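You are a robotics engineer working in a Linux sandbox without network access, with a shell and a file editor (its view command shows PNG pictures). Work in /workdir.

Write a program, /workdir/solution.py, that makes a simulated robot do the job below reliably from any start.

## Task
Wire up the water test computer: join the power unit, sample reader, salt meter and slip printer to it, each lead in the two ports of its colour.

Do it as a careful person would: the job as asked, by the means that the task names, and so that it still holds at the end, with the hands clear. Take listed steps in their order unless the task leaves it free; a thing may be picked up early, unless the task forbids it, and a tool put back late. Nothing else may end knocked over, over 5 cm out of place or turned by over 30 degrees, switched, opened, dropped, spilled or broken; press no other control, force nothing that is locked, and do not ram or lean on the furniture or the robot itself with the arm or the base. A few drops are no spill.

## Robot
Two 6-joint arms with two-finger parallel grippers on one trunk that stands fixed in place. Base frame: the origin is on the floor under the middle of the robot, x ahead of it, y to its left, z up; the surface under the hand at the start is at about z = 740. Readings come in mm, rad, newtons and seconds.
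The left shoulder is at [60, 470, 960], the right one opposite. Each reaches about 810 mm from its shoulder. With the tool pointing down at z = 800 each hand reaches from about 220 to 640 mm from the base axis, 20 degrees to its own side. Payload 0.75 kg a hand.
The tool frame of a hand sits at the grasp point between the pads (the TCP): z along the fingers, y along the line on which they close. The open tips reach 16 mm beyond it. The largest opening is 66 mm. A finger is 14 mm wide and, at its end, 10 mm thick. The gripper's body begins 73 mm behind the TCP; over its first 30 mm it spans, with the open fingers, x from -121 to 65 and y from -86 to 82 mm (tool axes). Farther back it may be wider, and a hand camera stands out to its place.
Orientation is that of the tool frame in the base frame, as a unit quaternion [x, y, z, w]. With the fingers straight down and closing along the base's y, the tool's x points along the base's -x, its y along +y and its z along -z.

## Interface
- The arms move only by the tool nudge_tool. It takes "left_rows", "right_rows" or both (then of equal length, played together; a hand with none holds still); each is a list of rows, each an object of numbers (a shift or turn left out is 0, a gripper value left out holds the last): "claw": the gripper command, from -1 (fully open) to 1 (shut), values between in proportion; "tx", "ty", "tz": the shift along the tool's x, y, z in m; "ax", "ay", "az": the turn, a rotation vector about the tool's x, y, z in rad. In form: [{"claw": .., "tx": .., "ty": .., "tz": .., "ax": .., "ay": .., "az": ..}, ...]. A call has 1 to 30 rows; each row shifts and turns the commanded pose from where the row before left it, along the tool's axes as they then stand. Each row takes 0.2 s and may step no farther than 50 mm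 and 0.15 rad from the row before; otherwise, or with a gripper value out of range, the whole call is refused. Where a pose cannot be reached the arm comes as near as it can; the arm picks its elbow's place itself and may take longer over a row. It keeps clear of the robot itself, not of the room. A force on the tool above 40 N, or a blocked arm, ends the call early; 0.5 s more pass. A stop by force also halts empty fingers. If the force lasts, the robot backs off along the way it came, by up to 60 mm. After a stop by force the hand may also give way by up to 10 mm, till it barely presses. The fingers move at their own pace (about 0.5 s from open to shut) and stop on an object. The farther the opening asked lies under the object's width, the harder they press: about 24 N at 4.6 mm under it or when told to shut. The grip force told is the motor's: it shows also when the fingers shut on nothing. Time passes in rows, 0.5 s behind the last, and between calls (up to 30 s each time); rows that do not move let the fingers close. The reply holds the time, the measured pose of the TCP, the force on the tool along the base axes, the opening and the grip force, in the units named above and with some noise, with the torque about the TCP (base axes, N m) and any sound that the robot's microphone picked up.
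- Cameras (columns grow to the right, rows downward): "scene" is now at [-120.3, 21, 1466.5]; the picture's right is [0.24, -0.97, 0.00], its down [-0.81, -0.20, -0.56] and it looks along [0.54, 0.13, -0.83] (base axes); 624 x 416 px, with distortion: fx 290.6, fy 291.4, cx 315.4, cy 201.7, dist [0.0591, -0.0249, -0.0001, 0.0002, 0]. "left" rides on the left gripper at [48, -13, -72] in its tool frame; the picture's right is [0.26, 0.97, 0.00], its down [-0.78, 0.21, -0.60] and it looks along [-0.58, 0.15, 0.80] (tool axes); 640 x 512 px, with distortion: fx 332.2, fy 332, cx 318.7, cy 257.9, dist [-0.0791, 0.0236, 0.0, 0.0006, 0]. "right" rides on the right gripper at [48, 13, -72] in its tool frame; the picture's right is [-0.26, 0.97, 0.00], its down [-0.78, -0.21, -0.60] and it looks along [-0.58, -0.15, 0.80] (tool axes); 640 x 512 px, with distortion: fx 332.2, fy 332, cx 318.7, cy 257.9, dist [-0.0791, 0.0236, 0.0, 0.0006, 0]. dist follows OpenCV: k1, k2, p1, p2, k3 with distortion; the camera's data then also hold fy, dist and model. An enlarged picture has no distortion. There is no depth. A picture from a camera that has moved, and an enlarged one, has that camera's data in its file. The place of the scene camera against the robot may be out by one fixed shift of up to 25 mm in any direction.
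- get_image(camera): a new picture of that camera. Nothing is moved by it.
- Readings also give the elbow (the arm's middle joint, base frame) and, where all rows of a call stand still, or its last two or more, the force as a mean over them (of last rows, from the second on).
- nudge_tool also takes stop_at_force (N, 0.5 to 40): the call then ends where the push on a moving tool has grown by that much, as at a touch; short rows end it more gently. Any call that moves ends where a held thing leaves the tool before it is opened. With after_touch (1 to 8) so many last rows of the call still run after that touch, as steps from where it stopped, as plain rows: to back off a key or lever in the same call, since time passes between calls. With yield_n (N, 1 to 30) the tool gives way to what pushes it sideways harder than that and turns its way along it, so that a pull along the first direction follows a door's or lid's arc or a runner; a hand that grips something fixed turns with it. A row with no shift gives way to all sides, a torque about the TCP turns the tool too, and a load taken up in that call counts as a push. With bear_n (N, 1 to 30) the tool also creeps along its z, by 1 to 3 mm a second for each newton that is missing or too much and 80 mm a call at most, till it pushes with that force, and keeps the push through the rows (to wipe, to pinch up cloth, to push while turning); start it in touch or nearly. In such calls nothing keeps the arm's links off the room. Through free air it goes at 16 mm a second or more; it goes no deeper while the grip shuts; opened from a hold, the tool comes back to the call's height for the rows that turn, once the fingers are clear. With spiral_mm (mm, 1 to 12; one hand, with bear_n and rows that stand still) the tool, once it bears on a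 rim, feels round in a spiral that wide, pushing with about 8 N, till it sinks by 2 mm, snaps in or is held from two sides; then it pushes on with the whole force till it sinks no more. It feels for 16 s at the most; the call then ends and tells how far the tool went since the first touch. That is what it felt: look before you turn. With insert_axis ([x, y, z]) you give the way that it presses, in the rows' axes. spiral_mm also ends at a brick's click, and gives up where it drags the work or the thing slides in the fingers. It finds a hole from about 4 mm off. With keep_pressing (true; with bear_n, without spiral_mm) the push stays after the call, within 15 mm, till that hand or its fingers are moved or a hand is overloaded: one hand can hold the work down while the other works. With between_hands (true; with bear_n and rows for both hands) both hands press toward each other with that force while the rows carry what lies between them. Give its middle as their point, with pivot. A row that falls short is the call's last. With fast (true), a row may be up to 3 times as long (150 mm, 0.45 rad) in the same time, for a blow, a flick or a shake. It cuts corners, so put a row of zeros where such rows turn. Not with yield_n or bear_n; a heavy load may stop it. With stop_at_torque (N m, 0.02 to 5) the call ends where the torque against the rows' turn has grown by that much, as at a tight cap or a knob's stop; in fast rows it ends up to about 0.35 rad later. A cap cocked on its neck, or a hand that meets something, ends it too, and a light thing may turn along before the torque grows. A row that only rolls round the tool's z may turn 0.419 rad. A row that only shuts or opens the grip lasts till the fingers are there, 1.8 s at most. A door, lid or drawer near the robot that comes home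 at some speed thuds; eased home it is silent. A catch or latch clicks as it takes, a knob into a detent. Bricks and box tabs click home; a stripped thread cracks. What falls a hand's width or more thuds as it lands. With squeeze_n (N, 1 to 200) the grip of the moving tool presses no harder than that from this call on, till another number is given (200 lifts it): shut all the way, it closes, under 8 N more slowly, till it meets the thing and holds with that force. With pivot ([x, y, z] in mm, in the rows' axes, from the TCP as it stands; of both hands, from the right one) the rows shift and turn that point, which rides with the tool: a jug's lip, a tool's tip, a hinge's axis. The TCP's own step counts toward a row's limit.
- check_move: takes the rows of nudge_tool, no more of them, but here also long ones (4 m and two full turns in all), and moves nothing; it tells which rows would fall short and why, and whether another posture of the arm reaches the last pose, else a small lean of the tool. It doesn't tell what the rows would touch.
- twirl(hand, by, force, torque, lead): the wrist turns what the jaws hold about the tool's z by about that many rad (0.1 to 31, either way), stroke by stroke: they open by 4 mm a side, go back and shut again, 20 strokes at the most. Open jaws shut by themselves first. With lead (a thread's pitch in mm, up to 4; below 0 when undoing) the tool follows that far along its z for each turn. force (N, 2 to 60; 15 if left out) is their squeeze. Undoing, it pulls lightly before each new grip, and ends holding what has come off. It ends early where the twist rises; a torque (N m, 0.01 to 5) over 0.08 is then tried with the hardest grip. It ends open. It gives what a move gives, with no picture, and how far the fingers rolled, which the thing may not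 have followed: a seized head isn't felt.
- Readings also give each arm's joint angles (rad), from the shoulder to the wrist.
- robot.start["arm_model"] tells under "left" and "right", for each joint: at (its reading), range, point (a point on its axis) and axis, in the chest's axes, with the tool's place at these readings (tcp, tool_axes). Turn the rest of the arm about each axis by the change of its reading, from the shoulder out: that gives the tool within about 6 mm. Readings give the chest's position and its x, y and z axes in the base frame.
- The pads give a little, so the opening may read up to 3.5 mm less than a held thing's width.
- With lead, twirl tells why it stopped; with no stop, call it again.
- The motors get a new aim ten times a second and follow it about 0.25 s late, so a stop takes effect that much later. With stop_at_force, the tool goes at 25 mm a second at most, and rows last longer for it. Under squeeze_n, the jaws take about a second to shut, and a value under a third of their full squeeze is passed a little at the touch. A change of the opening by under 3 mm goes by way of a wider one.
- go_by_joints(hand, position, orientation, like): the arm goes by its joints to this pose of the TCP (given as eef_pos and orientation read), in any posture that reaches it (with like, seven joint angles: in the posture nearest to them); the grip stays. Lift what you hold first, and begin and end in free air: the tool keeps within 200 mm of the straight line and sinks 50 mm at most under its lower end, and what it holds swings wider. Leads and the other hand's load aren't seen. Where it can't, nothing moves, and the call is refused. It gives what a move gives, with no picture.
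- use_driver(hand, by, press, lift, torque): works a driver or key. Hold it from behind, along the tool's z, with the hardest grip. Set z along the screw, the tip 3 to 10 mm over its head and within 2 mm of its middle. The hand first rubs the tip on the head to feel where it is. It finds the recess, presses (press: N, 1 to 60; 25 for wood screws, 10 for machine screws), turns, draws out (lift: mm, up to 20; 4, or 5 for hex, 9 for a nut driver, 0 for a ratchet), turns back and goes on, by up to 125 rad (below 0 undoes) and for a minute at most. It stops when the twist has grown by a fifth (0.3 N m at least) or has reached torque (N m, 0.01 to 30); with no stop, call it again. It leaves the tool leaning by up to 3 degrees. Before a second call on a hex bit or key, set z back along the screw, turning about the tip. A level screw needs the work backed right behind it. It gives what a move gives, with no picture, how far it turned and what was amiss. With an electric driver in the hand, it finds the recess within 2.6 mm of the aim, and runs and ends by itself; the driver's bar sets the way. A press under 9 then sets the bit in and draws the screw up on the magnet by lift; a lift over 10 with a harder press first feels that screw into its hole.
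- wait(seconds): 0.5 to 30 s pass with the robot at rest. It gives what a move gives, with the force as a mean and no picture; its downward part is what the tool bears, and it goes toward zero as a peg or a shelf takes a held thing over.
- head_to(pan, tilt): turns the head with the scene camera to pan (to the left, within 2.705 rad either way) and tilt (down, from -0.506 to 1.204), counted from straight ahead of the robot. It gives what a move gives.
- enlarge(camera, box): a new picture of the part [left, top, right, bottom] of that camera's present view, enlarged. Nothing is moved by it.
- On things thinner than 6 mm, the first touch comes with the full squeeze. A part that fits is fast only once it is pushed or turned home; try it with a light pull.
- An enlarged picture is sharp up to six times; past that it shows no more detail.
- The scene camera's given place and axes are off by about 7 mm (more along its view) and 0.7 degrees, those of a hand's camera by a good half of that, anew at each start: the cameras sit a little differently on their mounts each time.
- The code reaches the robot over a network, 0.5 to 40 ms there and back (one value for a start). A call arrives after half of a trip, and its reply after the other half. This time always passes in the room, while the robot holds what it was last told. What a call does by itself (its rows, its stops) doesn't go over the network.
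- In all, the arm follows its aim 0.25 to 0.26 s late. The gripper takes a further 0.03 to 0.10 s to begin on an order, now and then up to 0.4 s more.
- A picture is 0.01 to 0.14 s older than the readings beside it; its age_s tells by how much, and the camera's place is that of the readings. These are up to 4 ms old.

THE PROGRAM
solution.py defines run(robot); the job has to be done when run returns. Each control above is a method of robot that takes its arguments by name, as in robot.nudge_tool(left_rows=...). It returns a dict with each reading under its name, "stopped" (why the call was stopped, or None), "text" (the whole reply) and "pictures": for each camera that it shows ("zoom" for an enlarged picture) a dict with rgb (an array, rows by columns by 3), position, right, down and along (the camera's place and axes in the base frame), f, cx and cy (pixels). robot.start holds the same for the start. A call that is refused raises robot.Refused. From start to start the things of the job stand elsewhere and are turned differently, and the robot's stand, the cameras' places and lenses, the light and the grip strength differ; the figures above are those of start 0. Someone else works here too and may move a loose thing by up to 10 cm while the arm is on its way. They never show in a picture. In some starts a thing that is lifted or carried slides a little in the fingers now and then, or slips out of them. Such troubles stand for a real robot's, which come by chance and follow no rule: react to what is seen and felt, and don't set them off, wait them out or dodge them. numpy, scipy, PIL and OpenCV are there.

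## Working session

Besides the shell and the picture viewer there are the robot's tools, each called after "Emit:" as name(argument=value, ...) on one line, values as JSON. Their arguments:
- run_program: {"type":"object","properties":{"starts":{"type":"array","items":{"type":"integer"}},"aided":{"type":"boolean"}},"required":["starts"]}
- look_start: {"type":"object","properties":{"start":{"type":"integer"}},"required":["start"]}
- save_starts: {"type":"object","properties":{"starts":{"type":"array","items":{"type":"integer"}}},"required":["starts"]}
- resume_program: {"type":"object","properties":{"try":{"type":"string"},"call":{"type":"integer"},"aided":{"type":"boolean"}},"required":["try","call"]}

Start 0 reads:
clock: 0.0
left_eef_pos: [301.7, 185.9, 1101.2]
left_orientation: [0.001, 1.0, 0.005, -0.004]
left_ft_force: [-0.4, 0.0, -1.0]
left_torque: [-0.03, -0.03, -0.01]
left_width: 66.0
left_finger_force: 0.0
left_joint angles: [0.866, 0.063, 0.0, 1.356, 0.0, 1.733, 0.862]
left_elbow: [112.9, 409.7, 1256.5]
right_eef_pos: [275.8, -89.3, 1067.3]
right_orientation: [-0.001, 1.0, -0.004, -0.002]
right_ft_force: [0.8, 0.1, 0.3]
right_torque: [0.04, -0.01, -0.01]
right_width: 65.8
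right_finger_force: 0.1
right_joint angles: [1.056, 0.284, 0.0, 1.166, 0.0, 1.7, 1.054]
right_elbow: [130.5, -346.5, 1231.5]
chest position: [0.1, -0.1, 960.1]
chest axes: [[1.0, 0.0, 0.0], [0.0, 1.0, 0.0], [0.0, 0.0, 1.0]]
head pan, tilt: [0.237, 0.981]
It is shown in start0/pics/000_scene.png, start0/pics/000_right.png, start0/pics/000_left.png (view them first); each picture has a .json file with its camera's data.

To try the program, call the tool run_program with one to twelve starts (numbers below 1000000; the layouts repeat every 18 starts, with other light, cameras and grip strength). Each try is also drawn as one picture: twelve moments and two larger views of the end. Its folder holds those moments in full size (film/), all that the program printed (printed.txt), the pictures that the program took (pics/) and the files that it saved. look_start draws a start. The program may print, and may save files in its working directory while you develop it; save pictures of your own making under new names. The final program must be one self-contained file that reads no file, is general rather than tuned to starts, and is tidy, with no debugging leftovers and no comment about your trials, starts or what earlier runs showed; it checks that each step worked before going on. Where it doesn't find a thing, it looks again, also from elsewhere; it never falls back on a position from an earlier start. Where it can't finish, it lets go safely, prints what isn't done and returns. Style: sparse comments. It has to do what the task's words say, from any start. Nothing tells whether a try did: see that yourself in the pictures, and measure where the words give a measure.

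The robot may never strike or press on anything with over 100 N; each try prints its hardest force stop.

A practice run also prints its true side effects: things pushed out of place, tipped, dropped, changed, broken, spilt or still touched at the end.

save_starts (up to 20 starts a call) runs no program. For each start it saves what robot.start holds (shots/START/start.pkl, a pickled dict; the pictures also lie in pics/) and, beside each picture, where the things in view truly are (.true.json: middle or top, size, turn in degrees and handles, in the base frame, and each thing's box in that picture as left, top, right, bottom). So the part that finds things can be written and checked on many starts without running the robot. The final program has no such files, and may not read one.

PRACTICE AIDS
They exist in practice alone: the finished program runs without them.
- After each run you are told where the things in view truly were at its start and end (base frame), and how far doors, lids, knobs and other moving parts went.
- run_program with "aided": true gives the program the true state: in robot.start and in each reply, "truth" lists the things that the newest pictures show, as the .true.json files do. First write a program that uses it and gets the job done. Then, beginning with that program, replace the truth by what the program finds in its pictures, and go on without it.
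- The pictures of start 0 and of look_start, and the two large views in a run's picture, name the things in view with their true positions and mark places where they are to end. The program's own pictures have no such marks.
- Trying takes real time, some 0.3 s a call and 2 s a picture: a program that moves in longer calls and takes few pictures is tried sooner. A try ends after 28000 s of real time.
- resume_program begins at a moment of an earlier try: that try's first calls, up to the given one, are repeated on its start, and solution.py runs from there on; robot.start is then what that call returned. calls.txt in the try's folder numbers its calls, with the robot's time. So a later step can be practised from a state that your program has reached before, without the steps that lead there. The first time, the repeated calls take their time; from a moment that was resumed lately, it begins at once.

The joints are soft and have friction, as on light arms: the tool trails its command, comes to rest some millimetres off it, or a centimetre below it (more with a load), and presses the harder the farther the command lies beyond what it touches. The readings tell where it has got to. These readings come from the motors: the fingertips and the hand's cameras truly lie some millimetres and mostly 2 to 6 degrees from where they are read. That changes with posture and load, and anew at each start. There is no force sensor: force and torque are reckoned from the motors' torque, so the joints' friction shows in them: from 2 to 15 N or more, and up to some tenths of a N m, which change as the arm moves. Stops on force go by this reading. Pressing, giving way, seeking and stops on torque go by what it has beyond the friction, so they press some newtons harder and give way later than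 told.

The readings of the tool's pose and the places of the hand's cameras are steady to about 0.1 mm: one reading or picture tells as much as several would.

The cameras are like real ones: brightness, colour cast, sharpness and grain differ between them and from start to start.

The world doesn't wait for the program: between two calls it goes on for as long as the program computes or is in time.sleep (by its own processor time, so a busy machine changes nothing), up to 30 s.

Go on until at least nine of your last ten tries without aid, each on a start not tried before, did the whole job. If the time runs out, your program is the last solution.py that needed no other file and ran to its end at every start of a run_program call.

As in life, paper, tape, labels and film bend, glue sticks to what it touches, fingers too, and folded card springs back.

```bash
cd /workdir; ls -laR . | head -50; cat start0/pics/*.json; nproc; free -g; python3 -c "import cv2, scipy, numpy; print(cv2.__version__, scipy.__version__, numpy.__version__)"; python3 --version; pip list 2>/dev/null
```

```text
.:
total 16
drwxr-xr-x  4 agent agent 4096 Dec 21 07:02 .
drwxr-xr-x 22 root  root  4096 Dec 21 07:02 ..
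drwxr-xr-x  2 agent agent 4096 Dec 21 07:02 pics
drwxr-xr-x  3 agent agent 4096 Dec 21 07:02 start0

./pics:
total 8
drwxr-xr-x 2 agent agent 4096 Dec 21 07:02 .
drwxr-xr-x 4 agent agent 4096 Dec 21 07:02 ..

./start0:
total 12
drwxr-xr-x 3 agent agent 4096 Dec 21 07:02 .
drwxr-xr-x 4 agent agent 4096 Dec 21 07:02 ..
drwxr-xr-x 2 agent agent 4096 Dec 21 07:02 pics

./start0/pics:
total 1088
drwxr-xr-x 2 agent agent   4096 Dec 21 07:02 .
drwxr-xr-x 3 agent agent   4096 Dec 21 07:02 ..
-rw-r--r-- 1 agent agent    271 Jan  1  1970 000_left.json
-rw-r--r-- 1 agent agent 389696 Jan  1  1970 000_left.png
-rw-r--r-- 1 agent agent    273 Jan  1  1970 000_right.json
-rw-r--r-- 1 agent agent 372812 Jan  1  1970 000_right.png
-rw-r--r-- 1 agent agent    274 Jan  1  1970 000_scene.json
-rw-r--r-- 1 agent agent 319714 Jan  1  1970 000_scene.png
{"position": [253.4, 172.0, 1172.3], "right": [-0.2532, 0.9673, 0.0096], "down": [0.7803, 0.1984, 0.5931], "along": [0.5718, 0.1576, -0.8051], "f": 332.2, "cx": 318.7, "cy": 257.9, "fy": 332.0, "dist": [-0.0791, 0.0236, 0.0, 0.0006, 0], "model": "radial", "age_s": 0.038}{"position": [227.5, -75.8, 1138.7], "right": [0.2556, 0.9667, -0.0096], "down": [0.7783, -0.1999, 0.5952], "along": [0.5735, -0.1596, -0.8035], "f": 332.2, "cx": 318.7, "cy": 257.9, "fy": 332.0, "dist": [-0.0791, 0.0236, 0.0, 0.0006, 0], "model": "radial", "age_s": 0.035}{"position": [-120.3, 21.0, 1466.5], "right": [0.2353, -0.9719, 0.0], "down": [-0.8077, -0.1955, -0.5562], "along": [0.5406, 0.1309, -0.831], "f": 290.6, "cx": 315.4, "cy": 201.7, "fy": 291.4, "dist": [0.0591, -0.0249, -0.0001, 0.0002, 0], "model": "radial", "age_s": 0.046}2
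               total        used        free      shared  buff/cache   available
Mem:               3           0           3           0           0           3
Swap:              0           0           0
4.12.0 1.16.1 2.3.5
Python 3.13.15
```

View /workdir/start0/pics/000_scene.png

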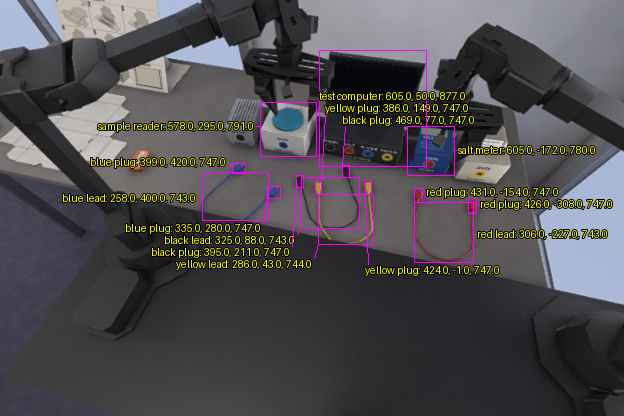

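View /workdir/start0/pics/000_right.png

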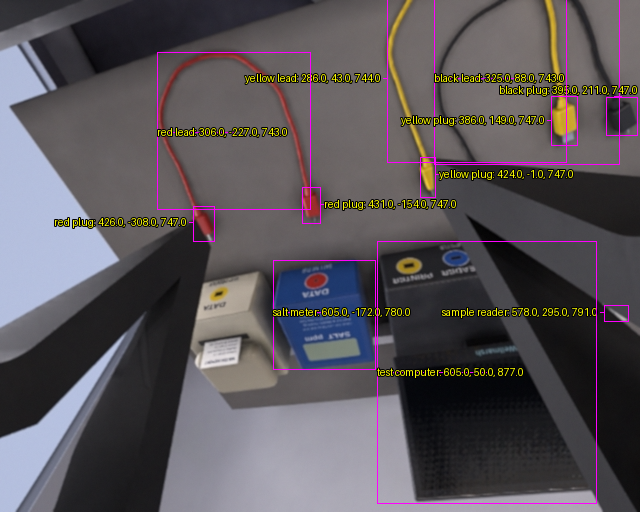

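View /workdir/start0/pics/000_left.png

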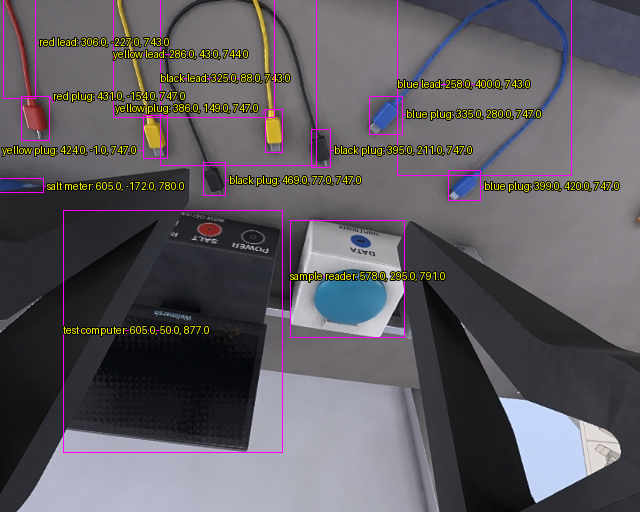

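Emit:
save_starts(starts=[0,1,2,3,4,5,6,7,8,9,10,11,12,13,14,15,16,17])

```text
shots/0: start.pkl, pics/000_scene.true.json, pics/000_right.true.json, pics/000_left.true.json
shots/1: start.pkl, pics/000_scene.true.json, pics/000_right.true.json, pics/000_left.true.json
shots/2: start.pkl, pics/000_scene.true.json, pics/000_right.true.json, pics/000_left.true.json
shots/3: start.pkl, pics/000_scene.true.json, pics/000_right.true.json, pics/000_left.true.json
shots/4: start.pkl, pics/000_scene.true.json, pics/000_right.true.json, pics/000_left.true.json
shots/5: start.pkl, pics/000_scene.true.json, pics/000_right.true.json, pics/000_left.true.json
shots/6: start.pkl, pics/000_scene.true.json, pics/000_right.true.json, pics/000_left.true.json
shots/7: start.pkl, pics/000_scene.true.json, pics/000_right.true.json, pics/000_left.true.json
shots/8: start.pkl, pics/000_scene.true.json, pics/000_right.true.json, pics/000_left.true.json
shots/9: start.pkl, pics/000_scene.true.json, pics/000_right.true.json, pics/000_left.true.json
shots/10: start.pkl, pics/000_scene.true.json, pics/000_right.true.json, pics/000_left.true.json
shots/11: start.pkl, pics/000_scene.true.json, pics/000_right.true.json, pics/000_left.true.json
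shots/12: start.pkl, pics/000_scene.true.json, pics/000_right.true.json, pics/000_left.true.json
shots/13: start.pkl, pics/000_scene.true.json, pics/000_right.true.json, pics/000_left.true.json
shots/14: start.pkl, pics/000_scene.true.json, pics/000_right.true.json, pics/000_left.true.json
shots/15: start.pkl, pics/000_scene.true.json, pics/000_right.true.json, pics/000_left.true.json
shots/16: start.pkl, pics/000_scene.true.json, pics/000_right.true.json, pics/000_left.true.json
shots/17: start.pkl, pics/000_scene.true.json, pics/000_right.true.json, pics/000_left.true.json
```

```bash
cd /workdir; ls shots/0 shots/0/pics; cat shots/0/pics/000_scene.true.json; echo; python3 -c "
import pickle, pprint, numpy as np
np.set_printoptions(threshold=10)
s=pickle.load(open('shots/0/start.pkl','rb'))
pprint.pprint(s, width=200)
"
```

```text
shots/0:
pics
start.pkl

shots/0/pics:
000_left.json
000_left.png
000_left.true.json
000_right.json
000_right.png
000_right.true.json
000_scene.json
000_scene.png
000_scene.true.json
{"time_s": 0.0, "things": [{"name": "blue lead", "centre": [258.0, 400.0, 743.0], "corners": [[190.0, 372.0, 740.0], [315.0, 289.0, 747.0], [379.0, 429.0, 747.0], [240.0, 471.0, 742.0]], "top_z": 748.0, "box": [202, 172, 268, 220]}, {"name": "blue plug", "centre": [399.0, 420.0, 747.0], "size": [18.0, 15.0, 49.0], "yaw": -115.0, "tilt": 90, "foot_top_z": [740.0, 755.0], "box": [232, 163, 245, 173]}, {"name": "blue plug", "centre": [335.0, 280.0, 747.0], "size": [18.0, 15.0, 49.0], "yaw": -115.0, "tilt": 90, "foot_top_z": [740.0, 755.0], "box": [267, 186, 280, 198]}, {"name": "black lead", "centre": [325.0, 88.0, 743.0], "corners": [[258.0, 120.0, 742.0], [307.0, 16.0, 742.0], [448.0, 67.0, 747.0], [375.0, 200.0, 747.0]], "top_z": 748.0, "box": [301, 177, 359,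 228]}, {"name": "black plug", "centre": [395.0, 211.0, 747.0], "size": [18.0, 15.0, 50.0], "yaw": -60.0, "tilt": 90, "foot_top_z": [740.0, 755.0], "box": [296, 175, 303, 187]}, {"name": "black plug", "centre": [469.0, 77.0, 747.0], "size": [18.0, 15.0, 50.0], "yaw": -66.0, "tilt": 90, "foot_top_z": [740.0, 755.0], "box": [342, 165, 349, 177]}, {"name": "yellow lead", "centre": [286.0, 43.0, 744.0], "corners": [[220.0, 74.0, 744.0], [260.0, -26.0, 742.0], [400.0, -7.0, 747.0], [362.0, 142.0, 747.0]], "top_z": 748.0, "box": [318, 194, 373, 244]}, {"name": "yellow plug", "centre": [386.0, 149.0, 747.0], "size": [18.0, 15.0, 53.0], "yaw": -75.0, "tilt": 90, "foot_top_z": [740.0, 755.0], "box": [315, 180, 321, 194]}, {"name": "yellow plug", "centre": [424.0, -1.0, 747.0], "size": [18.0, 15.0, 53.0], "yaw": -76.0, "tilt": 90, "foot_top_z": [740.0, 755.0], "box": [365, 180, 371, 194]}, {"name": "red lead", "centre": [306.0, -227.0, 743.0], "corners": [[248.0, -183.0, 742.0], [266.0, -288.0, 742.0], [401.0, -307.0, 747.0], [406.0, -153.0, 747.0]], "top_z": 748.0, "box": [414, 202, 473, 262]}, {"name": "red plug", "centre": [431.0, -154.0, 747.0], "size": [18.0, 15.0, 54.0], "yaw": -92.0, "tilt": 90, "foot_top_z": [740.0, 755.0], "box": [414, 188, 422, 202]}, {"name": "red plug", "centre": [426.0, -308.0, 747.0], "size": [18.0, 15.0, 54.0], "yaw": -92.0, "tilt": 90, "foot_top_z": [740.0, 755.0], "box": [468, 198, 476, 213]}, {"name": "sample reader", "centre": [578.0, 295.0, 791.0], "size": [150.0, 150.0, 103.0], "yaw": -90.0, "tilt": 0, "foot_top_z": [740.0, 843.0], "box": [260, 102, 316, 156]}, {"name": "salt meter", "centre": [605.0, -172.0, 780.0], "size": [120.0, 150.0, 80.0], "yaw": -90.0, "tilt": 0, "foot_top_z": [740.0, 820.0], "box": [407, 126, 454, 175]}, {"name": "test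 computer", "centre": [605.0, 50.0, 877.0], "size": [270.0, 150.0, 274.0], "yaw": -90.0, "tilt": 0, "foot_top_z": [740.0, 1014.0], "box": [319, 50, 426, 166]}]}
{'arm_model': {'left': {'at': [0.86568, 0.06318, 0.0, 1.3556, 0.0, 1.73364, 0.86289],
                        'axis': [[0.0, 0.0, -1.0], [0.7615, 0.6482, 0.0], [0.0, 0.0, 0.0], [0.7615, 0.6482, 0.0], [-0.6407, 0.7527, -0.1514], [0.7615, 0.6481, -0.0001], [0.0071, -0.0083, 0.9999]],
                        'point': [[60.0, 470.0, -48.0], [60.0, 470.0, 0.0], [60.0, 470.0, 0.0], [110.8, 410.3, 295.6], [238.9, 259.8, 325.9], [303.0, 184.5, 341.1], [302.3, 185.4, 236.3]],
                        'range': [[-3.05433, 3.05433], [-1.81514, 1.22173], [0.0, 0.0], [0.03491, 3.10669], [-3.05433, 3.05433], [-1.8326, 2.19911], [-3.05433, 3.05433]],
                        'slides': [False, False, False, False, False, False, False],
                        'tcp': [301.7, 186.2, 141.3],
                        'tool_axes': [[-1.0, 0.002, 0.0063], [0.002, 1.0, 0.0082], [-0.0063, 0.0083, -0.9999]]},
               'right': {'at': [1.0554, 0.28519, 0.0, 1.16588, -0.0007, 1.7003, 1.05348],
                         'axis': [[0.0, 0.0, 1.0], [-0.8701, 0.4929, 0.0], [0.0, 0.0, 0.0], [-0.8701, 0.4929, 0.0], [0.4894, 0.8638, 0.1195], [-0.87, 0.493, -0.0007], [-0.0042, -0.0087, -1.0]],
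                         'point': [[60.0, -470.0, -48.1], [60.0, -470.0, 0.0], [60.0, -470.0, 0.0], [129.8, -346.8, 271.1], [227.6, -174.1, 295.0], [276.6, -87.7, 307.0], [276.1, -88.6, 202.3]],
                         'range': [[-3.05433, 3.05433], [-1.81514, 1.22173], [0.0, 0.0], [0.03491, 3.10669], [-3.05433, 3.05433], [-1.8326, 2.19911], [-3.05433, 3.05433]],
                         'slides': [False, False, False, False, False, False, False],
                         'tcp': [275.8, -89.4, 107.3],
                         'tool_axes': [[-1.0, -0.001, 0.0034], [-0.001, 1.0, -0.0087], [-0.0034, -0.0087, -1.0]]}},
 'chest axes': [[1.0, 0.0, 0.0], [0.0, 1.0, 0.0], [0.0, 0.0, 1.0]],
 'chest position': [0.1, -0.1, 960.1],
 'clock': 0.0,
 'head pan, tilt': [0.237, 0.981],
 'left_eef_pos': [301.7, 185.9, 1101.2],
 'left_elbow': [112.9, 409.7, 1256.5],
 'left_finger_force': 0.0,
 'left_ft_force': [-0.4, 0.0, -1.0],
 'left_joint angles': [0.866, 0.063, 0.0, 1.356, 0.0, 1.733, 0.862],
 'left_orientation': [0.001, 1.0, 0.005, -0.004],
 'left_torque': [-0.03, -0.03, -0.01],
 'left_width': 66.0,
 'pictures': {'left': {'age_s': 0.038,
                       'along': array([ 0.5718,  0.1576, -0.8051]),
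                       'cx': 318.7,
                       'cy': 257.9,
                       'dist': array([-0.0791,  0.0236,  0.    ,  0.0006,  0.    ]),
                       'down': array([0.7803, 0.1984, 0.5931]),
                       'f': 332.2,
                       'fy': 332.0,
                       'model': 'radial',
                       'position': array([ 253.4,  172. , 1172.3]),
                       'rgb': array([[[97, 96, 98],
        [93, 92, 93],
        [92, 87, 89],
        ...,
        [53, 53, 62],
        [53, 54, 62],
        [52, 53, 62]],

       [[97, 95, 97],
        [95, 92, 95],
        [93, 88, 90],
        ...,
        [54, 55, 63],
        [54, 54, 63],
        [55, 55, 64]],

       [[97, 94, 97],
        [97, 93, 97],
        [93, 88, 91],
        ...,
        [54, 54, 62],
        [55, 56, 64],
        [53, 53, 61]],

       ...,

       [[45, 46, 51],
        [44, 46, 51],
        [45, 46, 51],
        ...,
        [50, 51, 55],
        [48, 49, 53],
        [48, 49, 52]],

       [[45, 46, 52],
        [45, 46, 51],
        [44, 45, 50],
        ...,
        [47, 48, 52],
        [49, 49, 53],
        [49, 49, 52]],

       [[44, 45, 51],
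        [44, 45, 51],
        [45, 46, 51],
        ...,
        [49, 49, 54],
        [49, 49, 53],
        [49, 49, 52]]], shape=(512, 640, 3), dtype=uint8),
                       'right': array([-0.2532,  0.9673,  0.0096])},
              'right': {'age_s': 0.035,
                        'along': array([ 0.5735, -0.1596, -0.8035]),
                        'cx': 318.7,
                        'cy': 257.9,
                        'dist': array([-0.0791,  0.0236,  0.    ,  0.0006,  0.    ]),
                        'down': array([ 0.7783, -0.1999,  0.5952]),
                        'f': 332.2,
                        'fy': 332.0,
                        'model': 'radial',
                        'position': array([ 227.5,  -75.8, 1138.7]),
                        'rgb': array([[[ 47,  47,  51],
        [ 47,  47,  51],
        [ 46,  46,  50],
        ...,
        [121, 114, 113],
        [121, 113, 113],
        [119, 112, 112]],

       [[ 47,  47,  51],
        [ 49,  49,  53],
        [ 47,  47,  51],
        ...,
        [120, 113, 113],
        [121, 114, 113],
        [121, 113, 114]],

       [[ 49,  49,  54],
        [ 48,  48,  52],
        [ 49,  48,  53],
        ...,
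        [121, 114, 113],
        [121, 114, 113],
        [120, 112, 113]],

       ...,

       [[178, 190, 219],
        [180, 191, 220],
        [181, 191, 221],
        ...,
        [ 18,  17,  18],
        [ 15,  15,  15],
        [ 16,  16,  16]],

       [[179, 190, 220],
        [179, 190, 220],
        [179, 189, 219],
        ...,
        [ 20,  20,  21],
        [ 16,  16,  17],
        [ 15,  14,  15]],

       [[179, 190, 221],
        [180, 191, 221],
        [180, 191, 220],
        ...,
        [ 28,  27,  28],
        [ 16,  15,  16],
        [ 16,  16,  15]]], shape=(512, 640, 3), dtype=uint8),
                        'right': array([ 0.2556,  0.9667, -0.0096])},
              'scene': {'age_s': 0.046,
                        'along': array([ 0.5406,  0.1309, -0.831 ]),
                        'cx': 315.4,
                        'cy': 201.7,
                        'dist': array([ 0.0591, -0.0249, -0.0001,  0.0002,  0.    ]),
                        'down': array([-0.8077, -0.1955, -0.5562]),
                        'f': 290.6,
                        'fy': 291.4,
                        'model': 'radial',
                        'position': array([-120.3,   21. , 1466.5]),
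                        'rgb': array([[[174, 188, 218],
        [176, 190, 221],
        [175, 189, 219],
        ...,
        [130, 130, 141],
        [128, 129, 140],
        [129, 128, 140]],

       [[175, 190, 219],
        [175, 190, 219],
        [176, 191, 221],
        ...,
        [129, 129, 140],
        [130, 130, 141],
        [129, 129, 141]],

       [[174, 189, 218],
        [175, 190, 220],
        [175, 189, 219],
        ...,
        [130, 130, 140],
        [131, 130, 141],
        [129, 128, 139]],

       ...,

       [[ 62,  61,  73],
        [ 62,  60,  73],
        [ 60,  59,  72],
        ...,
        [ 57,  58,  61],
        [ 57,  57,  61],
        [ 59,  59,  63]],

       [[ 61,  61,  72],
        [ 60,  60,  72],
        [ 61,  60,  73],
        ...,
        [ 56,  57,  60],
        [ 57,  57,  61],
        [ 58,  58,  61]],

       [[ 60,  61,  72],
        [ 60,  61,  73],
        [ 60,  60,  73],
        ...,
        [ 57,  57,  60],
        [ 58,  57,  61],
        [ 59,  58,  61]]], shape=(416, 624, 3), dtype=uint8),
                        'right': array([ 0.2353, -0.9719,  0.    ])}},
 'right_eef_pos': [275.8, -89.3, 1067.3],
 'right_elbow': [130.5, -346.5, 1231.5],
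 'right_finger_force': 0.1,
 'right_ft_force': [0.8, 0.1, 0.3],
 'right_joint angles': [1.056, 0.284, 0.0, 1.166, 0.0, 1.7, 1.054],
 'right_orientation': [-0.001, 1.0, -0.004, -0.002],
 'right_torque': [0.04, -0.01, -0.01],
 'right_width': 65.8,
 'stopped': None,
 'text': 'clock: 0.0\n'
         'left_eef_pos: [301.7, 185.9, 1101.2]\n'
         'left_orientation: [0.001, 1.0, 0.005, -0.004]\n'
         'left_ft_force: [-0.4, 0.0, -1.0]\n'
         'left_torque: [-0.03, -0.03, -0.01]\n'
         'left_width: 66.0\n'
         'left_finger_force: 0.0\n'
         'left_joint angles: [0.866, 0.063, 0.0, 1.356, 0.0, 1.733, 0.862]\n'
         'left_elbow: [112.9, 409.7, 1256.5]\n'
         'right_eef_pos: [275.8, -89.3, 1067.3]\n'
         'right_orientation: [-0.001, 1.0, -0.004, -0.002]\n'
         'right_ft_force: [0.8, 0.1, 0.3]\n'
         'right_torque: [0.04, -0.01, -0.01]\n'
         'right_width: 65.8\n'
         'right_finger_force: 0.1\n'
         'right_joint angles: [1.056, 0.284, 0.0, 1.166, 0.0, 1.7, 1.054]\n'
         'right_elbow: [130.5, -346.5, 1231.5]\n'
         'chest position: [0.1, -0.1, 960.1]\n'
         'chest axes: [[1.0, 0.0, 0.0], [0.0, 1.0, 0.0], [0.0, 0.0, 1.0]]\n'
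         'head pan, tilt: [0.237, 0.981]'}
```

```bash
cd /workdir; mkdir -p v; python3 -c "
import cv2, numpy as np
for k in range(3):
    ims=[cv2.resize(cv2.imread(f'shots/{i}/pics/000_scene.png')[20:300,100:600],None,fx=1.9,fy=1.9,interpolation=cv2.INTER_CUBIC) for i in range(6*k,6*k+6)]
    cv2.imwrite(f'v/sc{k}.png',np.vstack([np.hstack(ims[j:j+2]) for j in (0,2,4)]))
"
```

```text
(no output)
```

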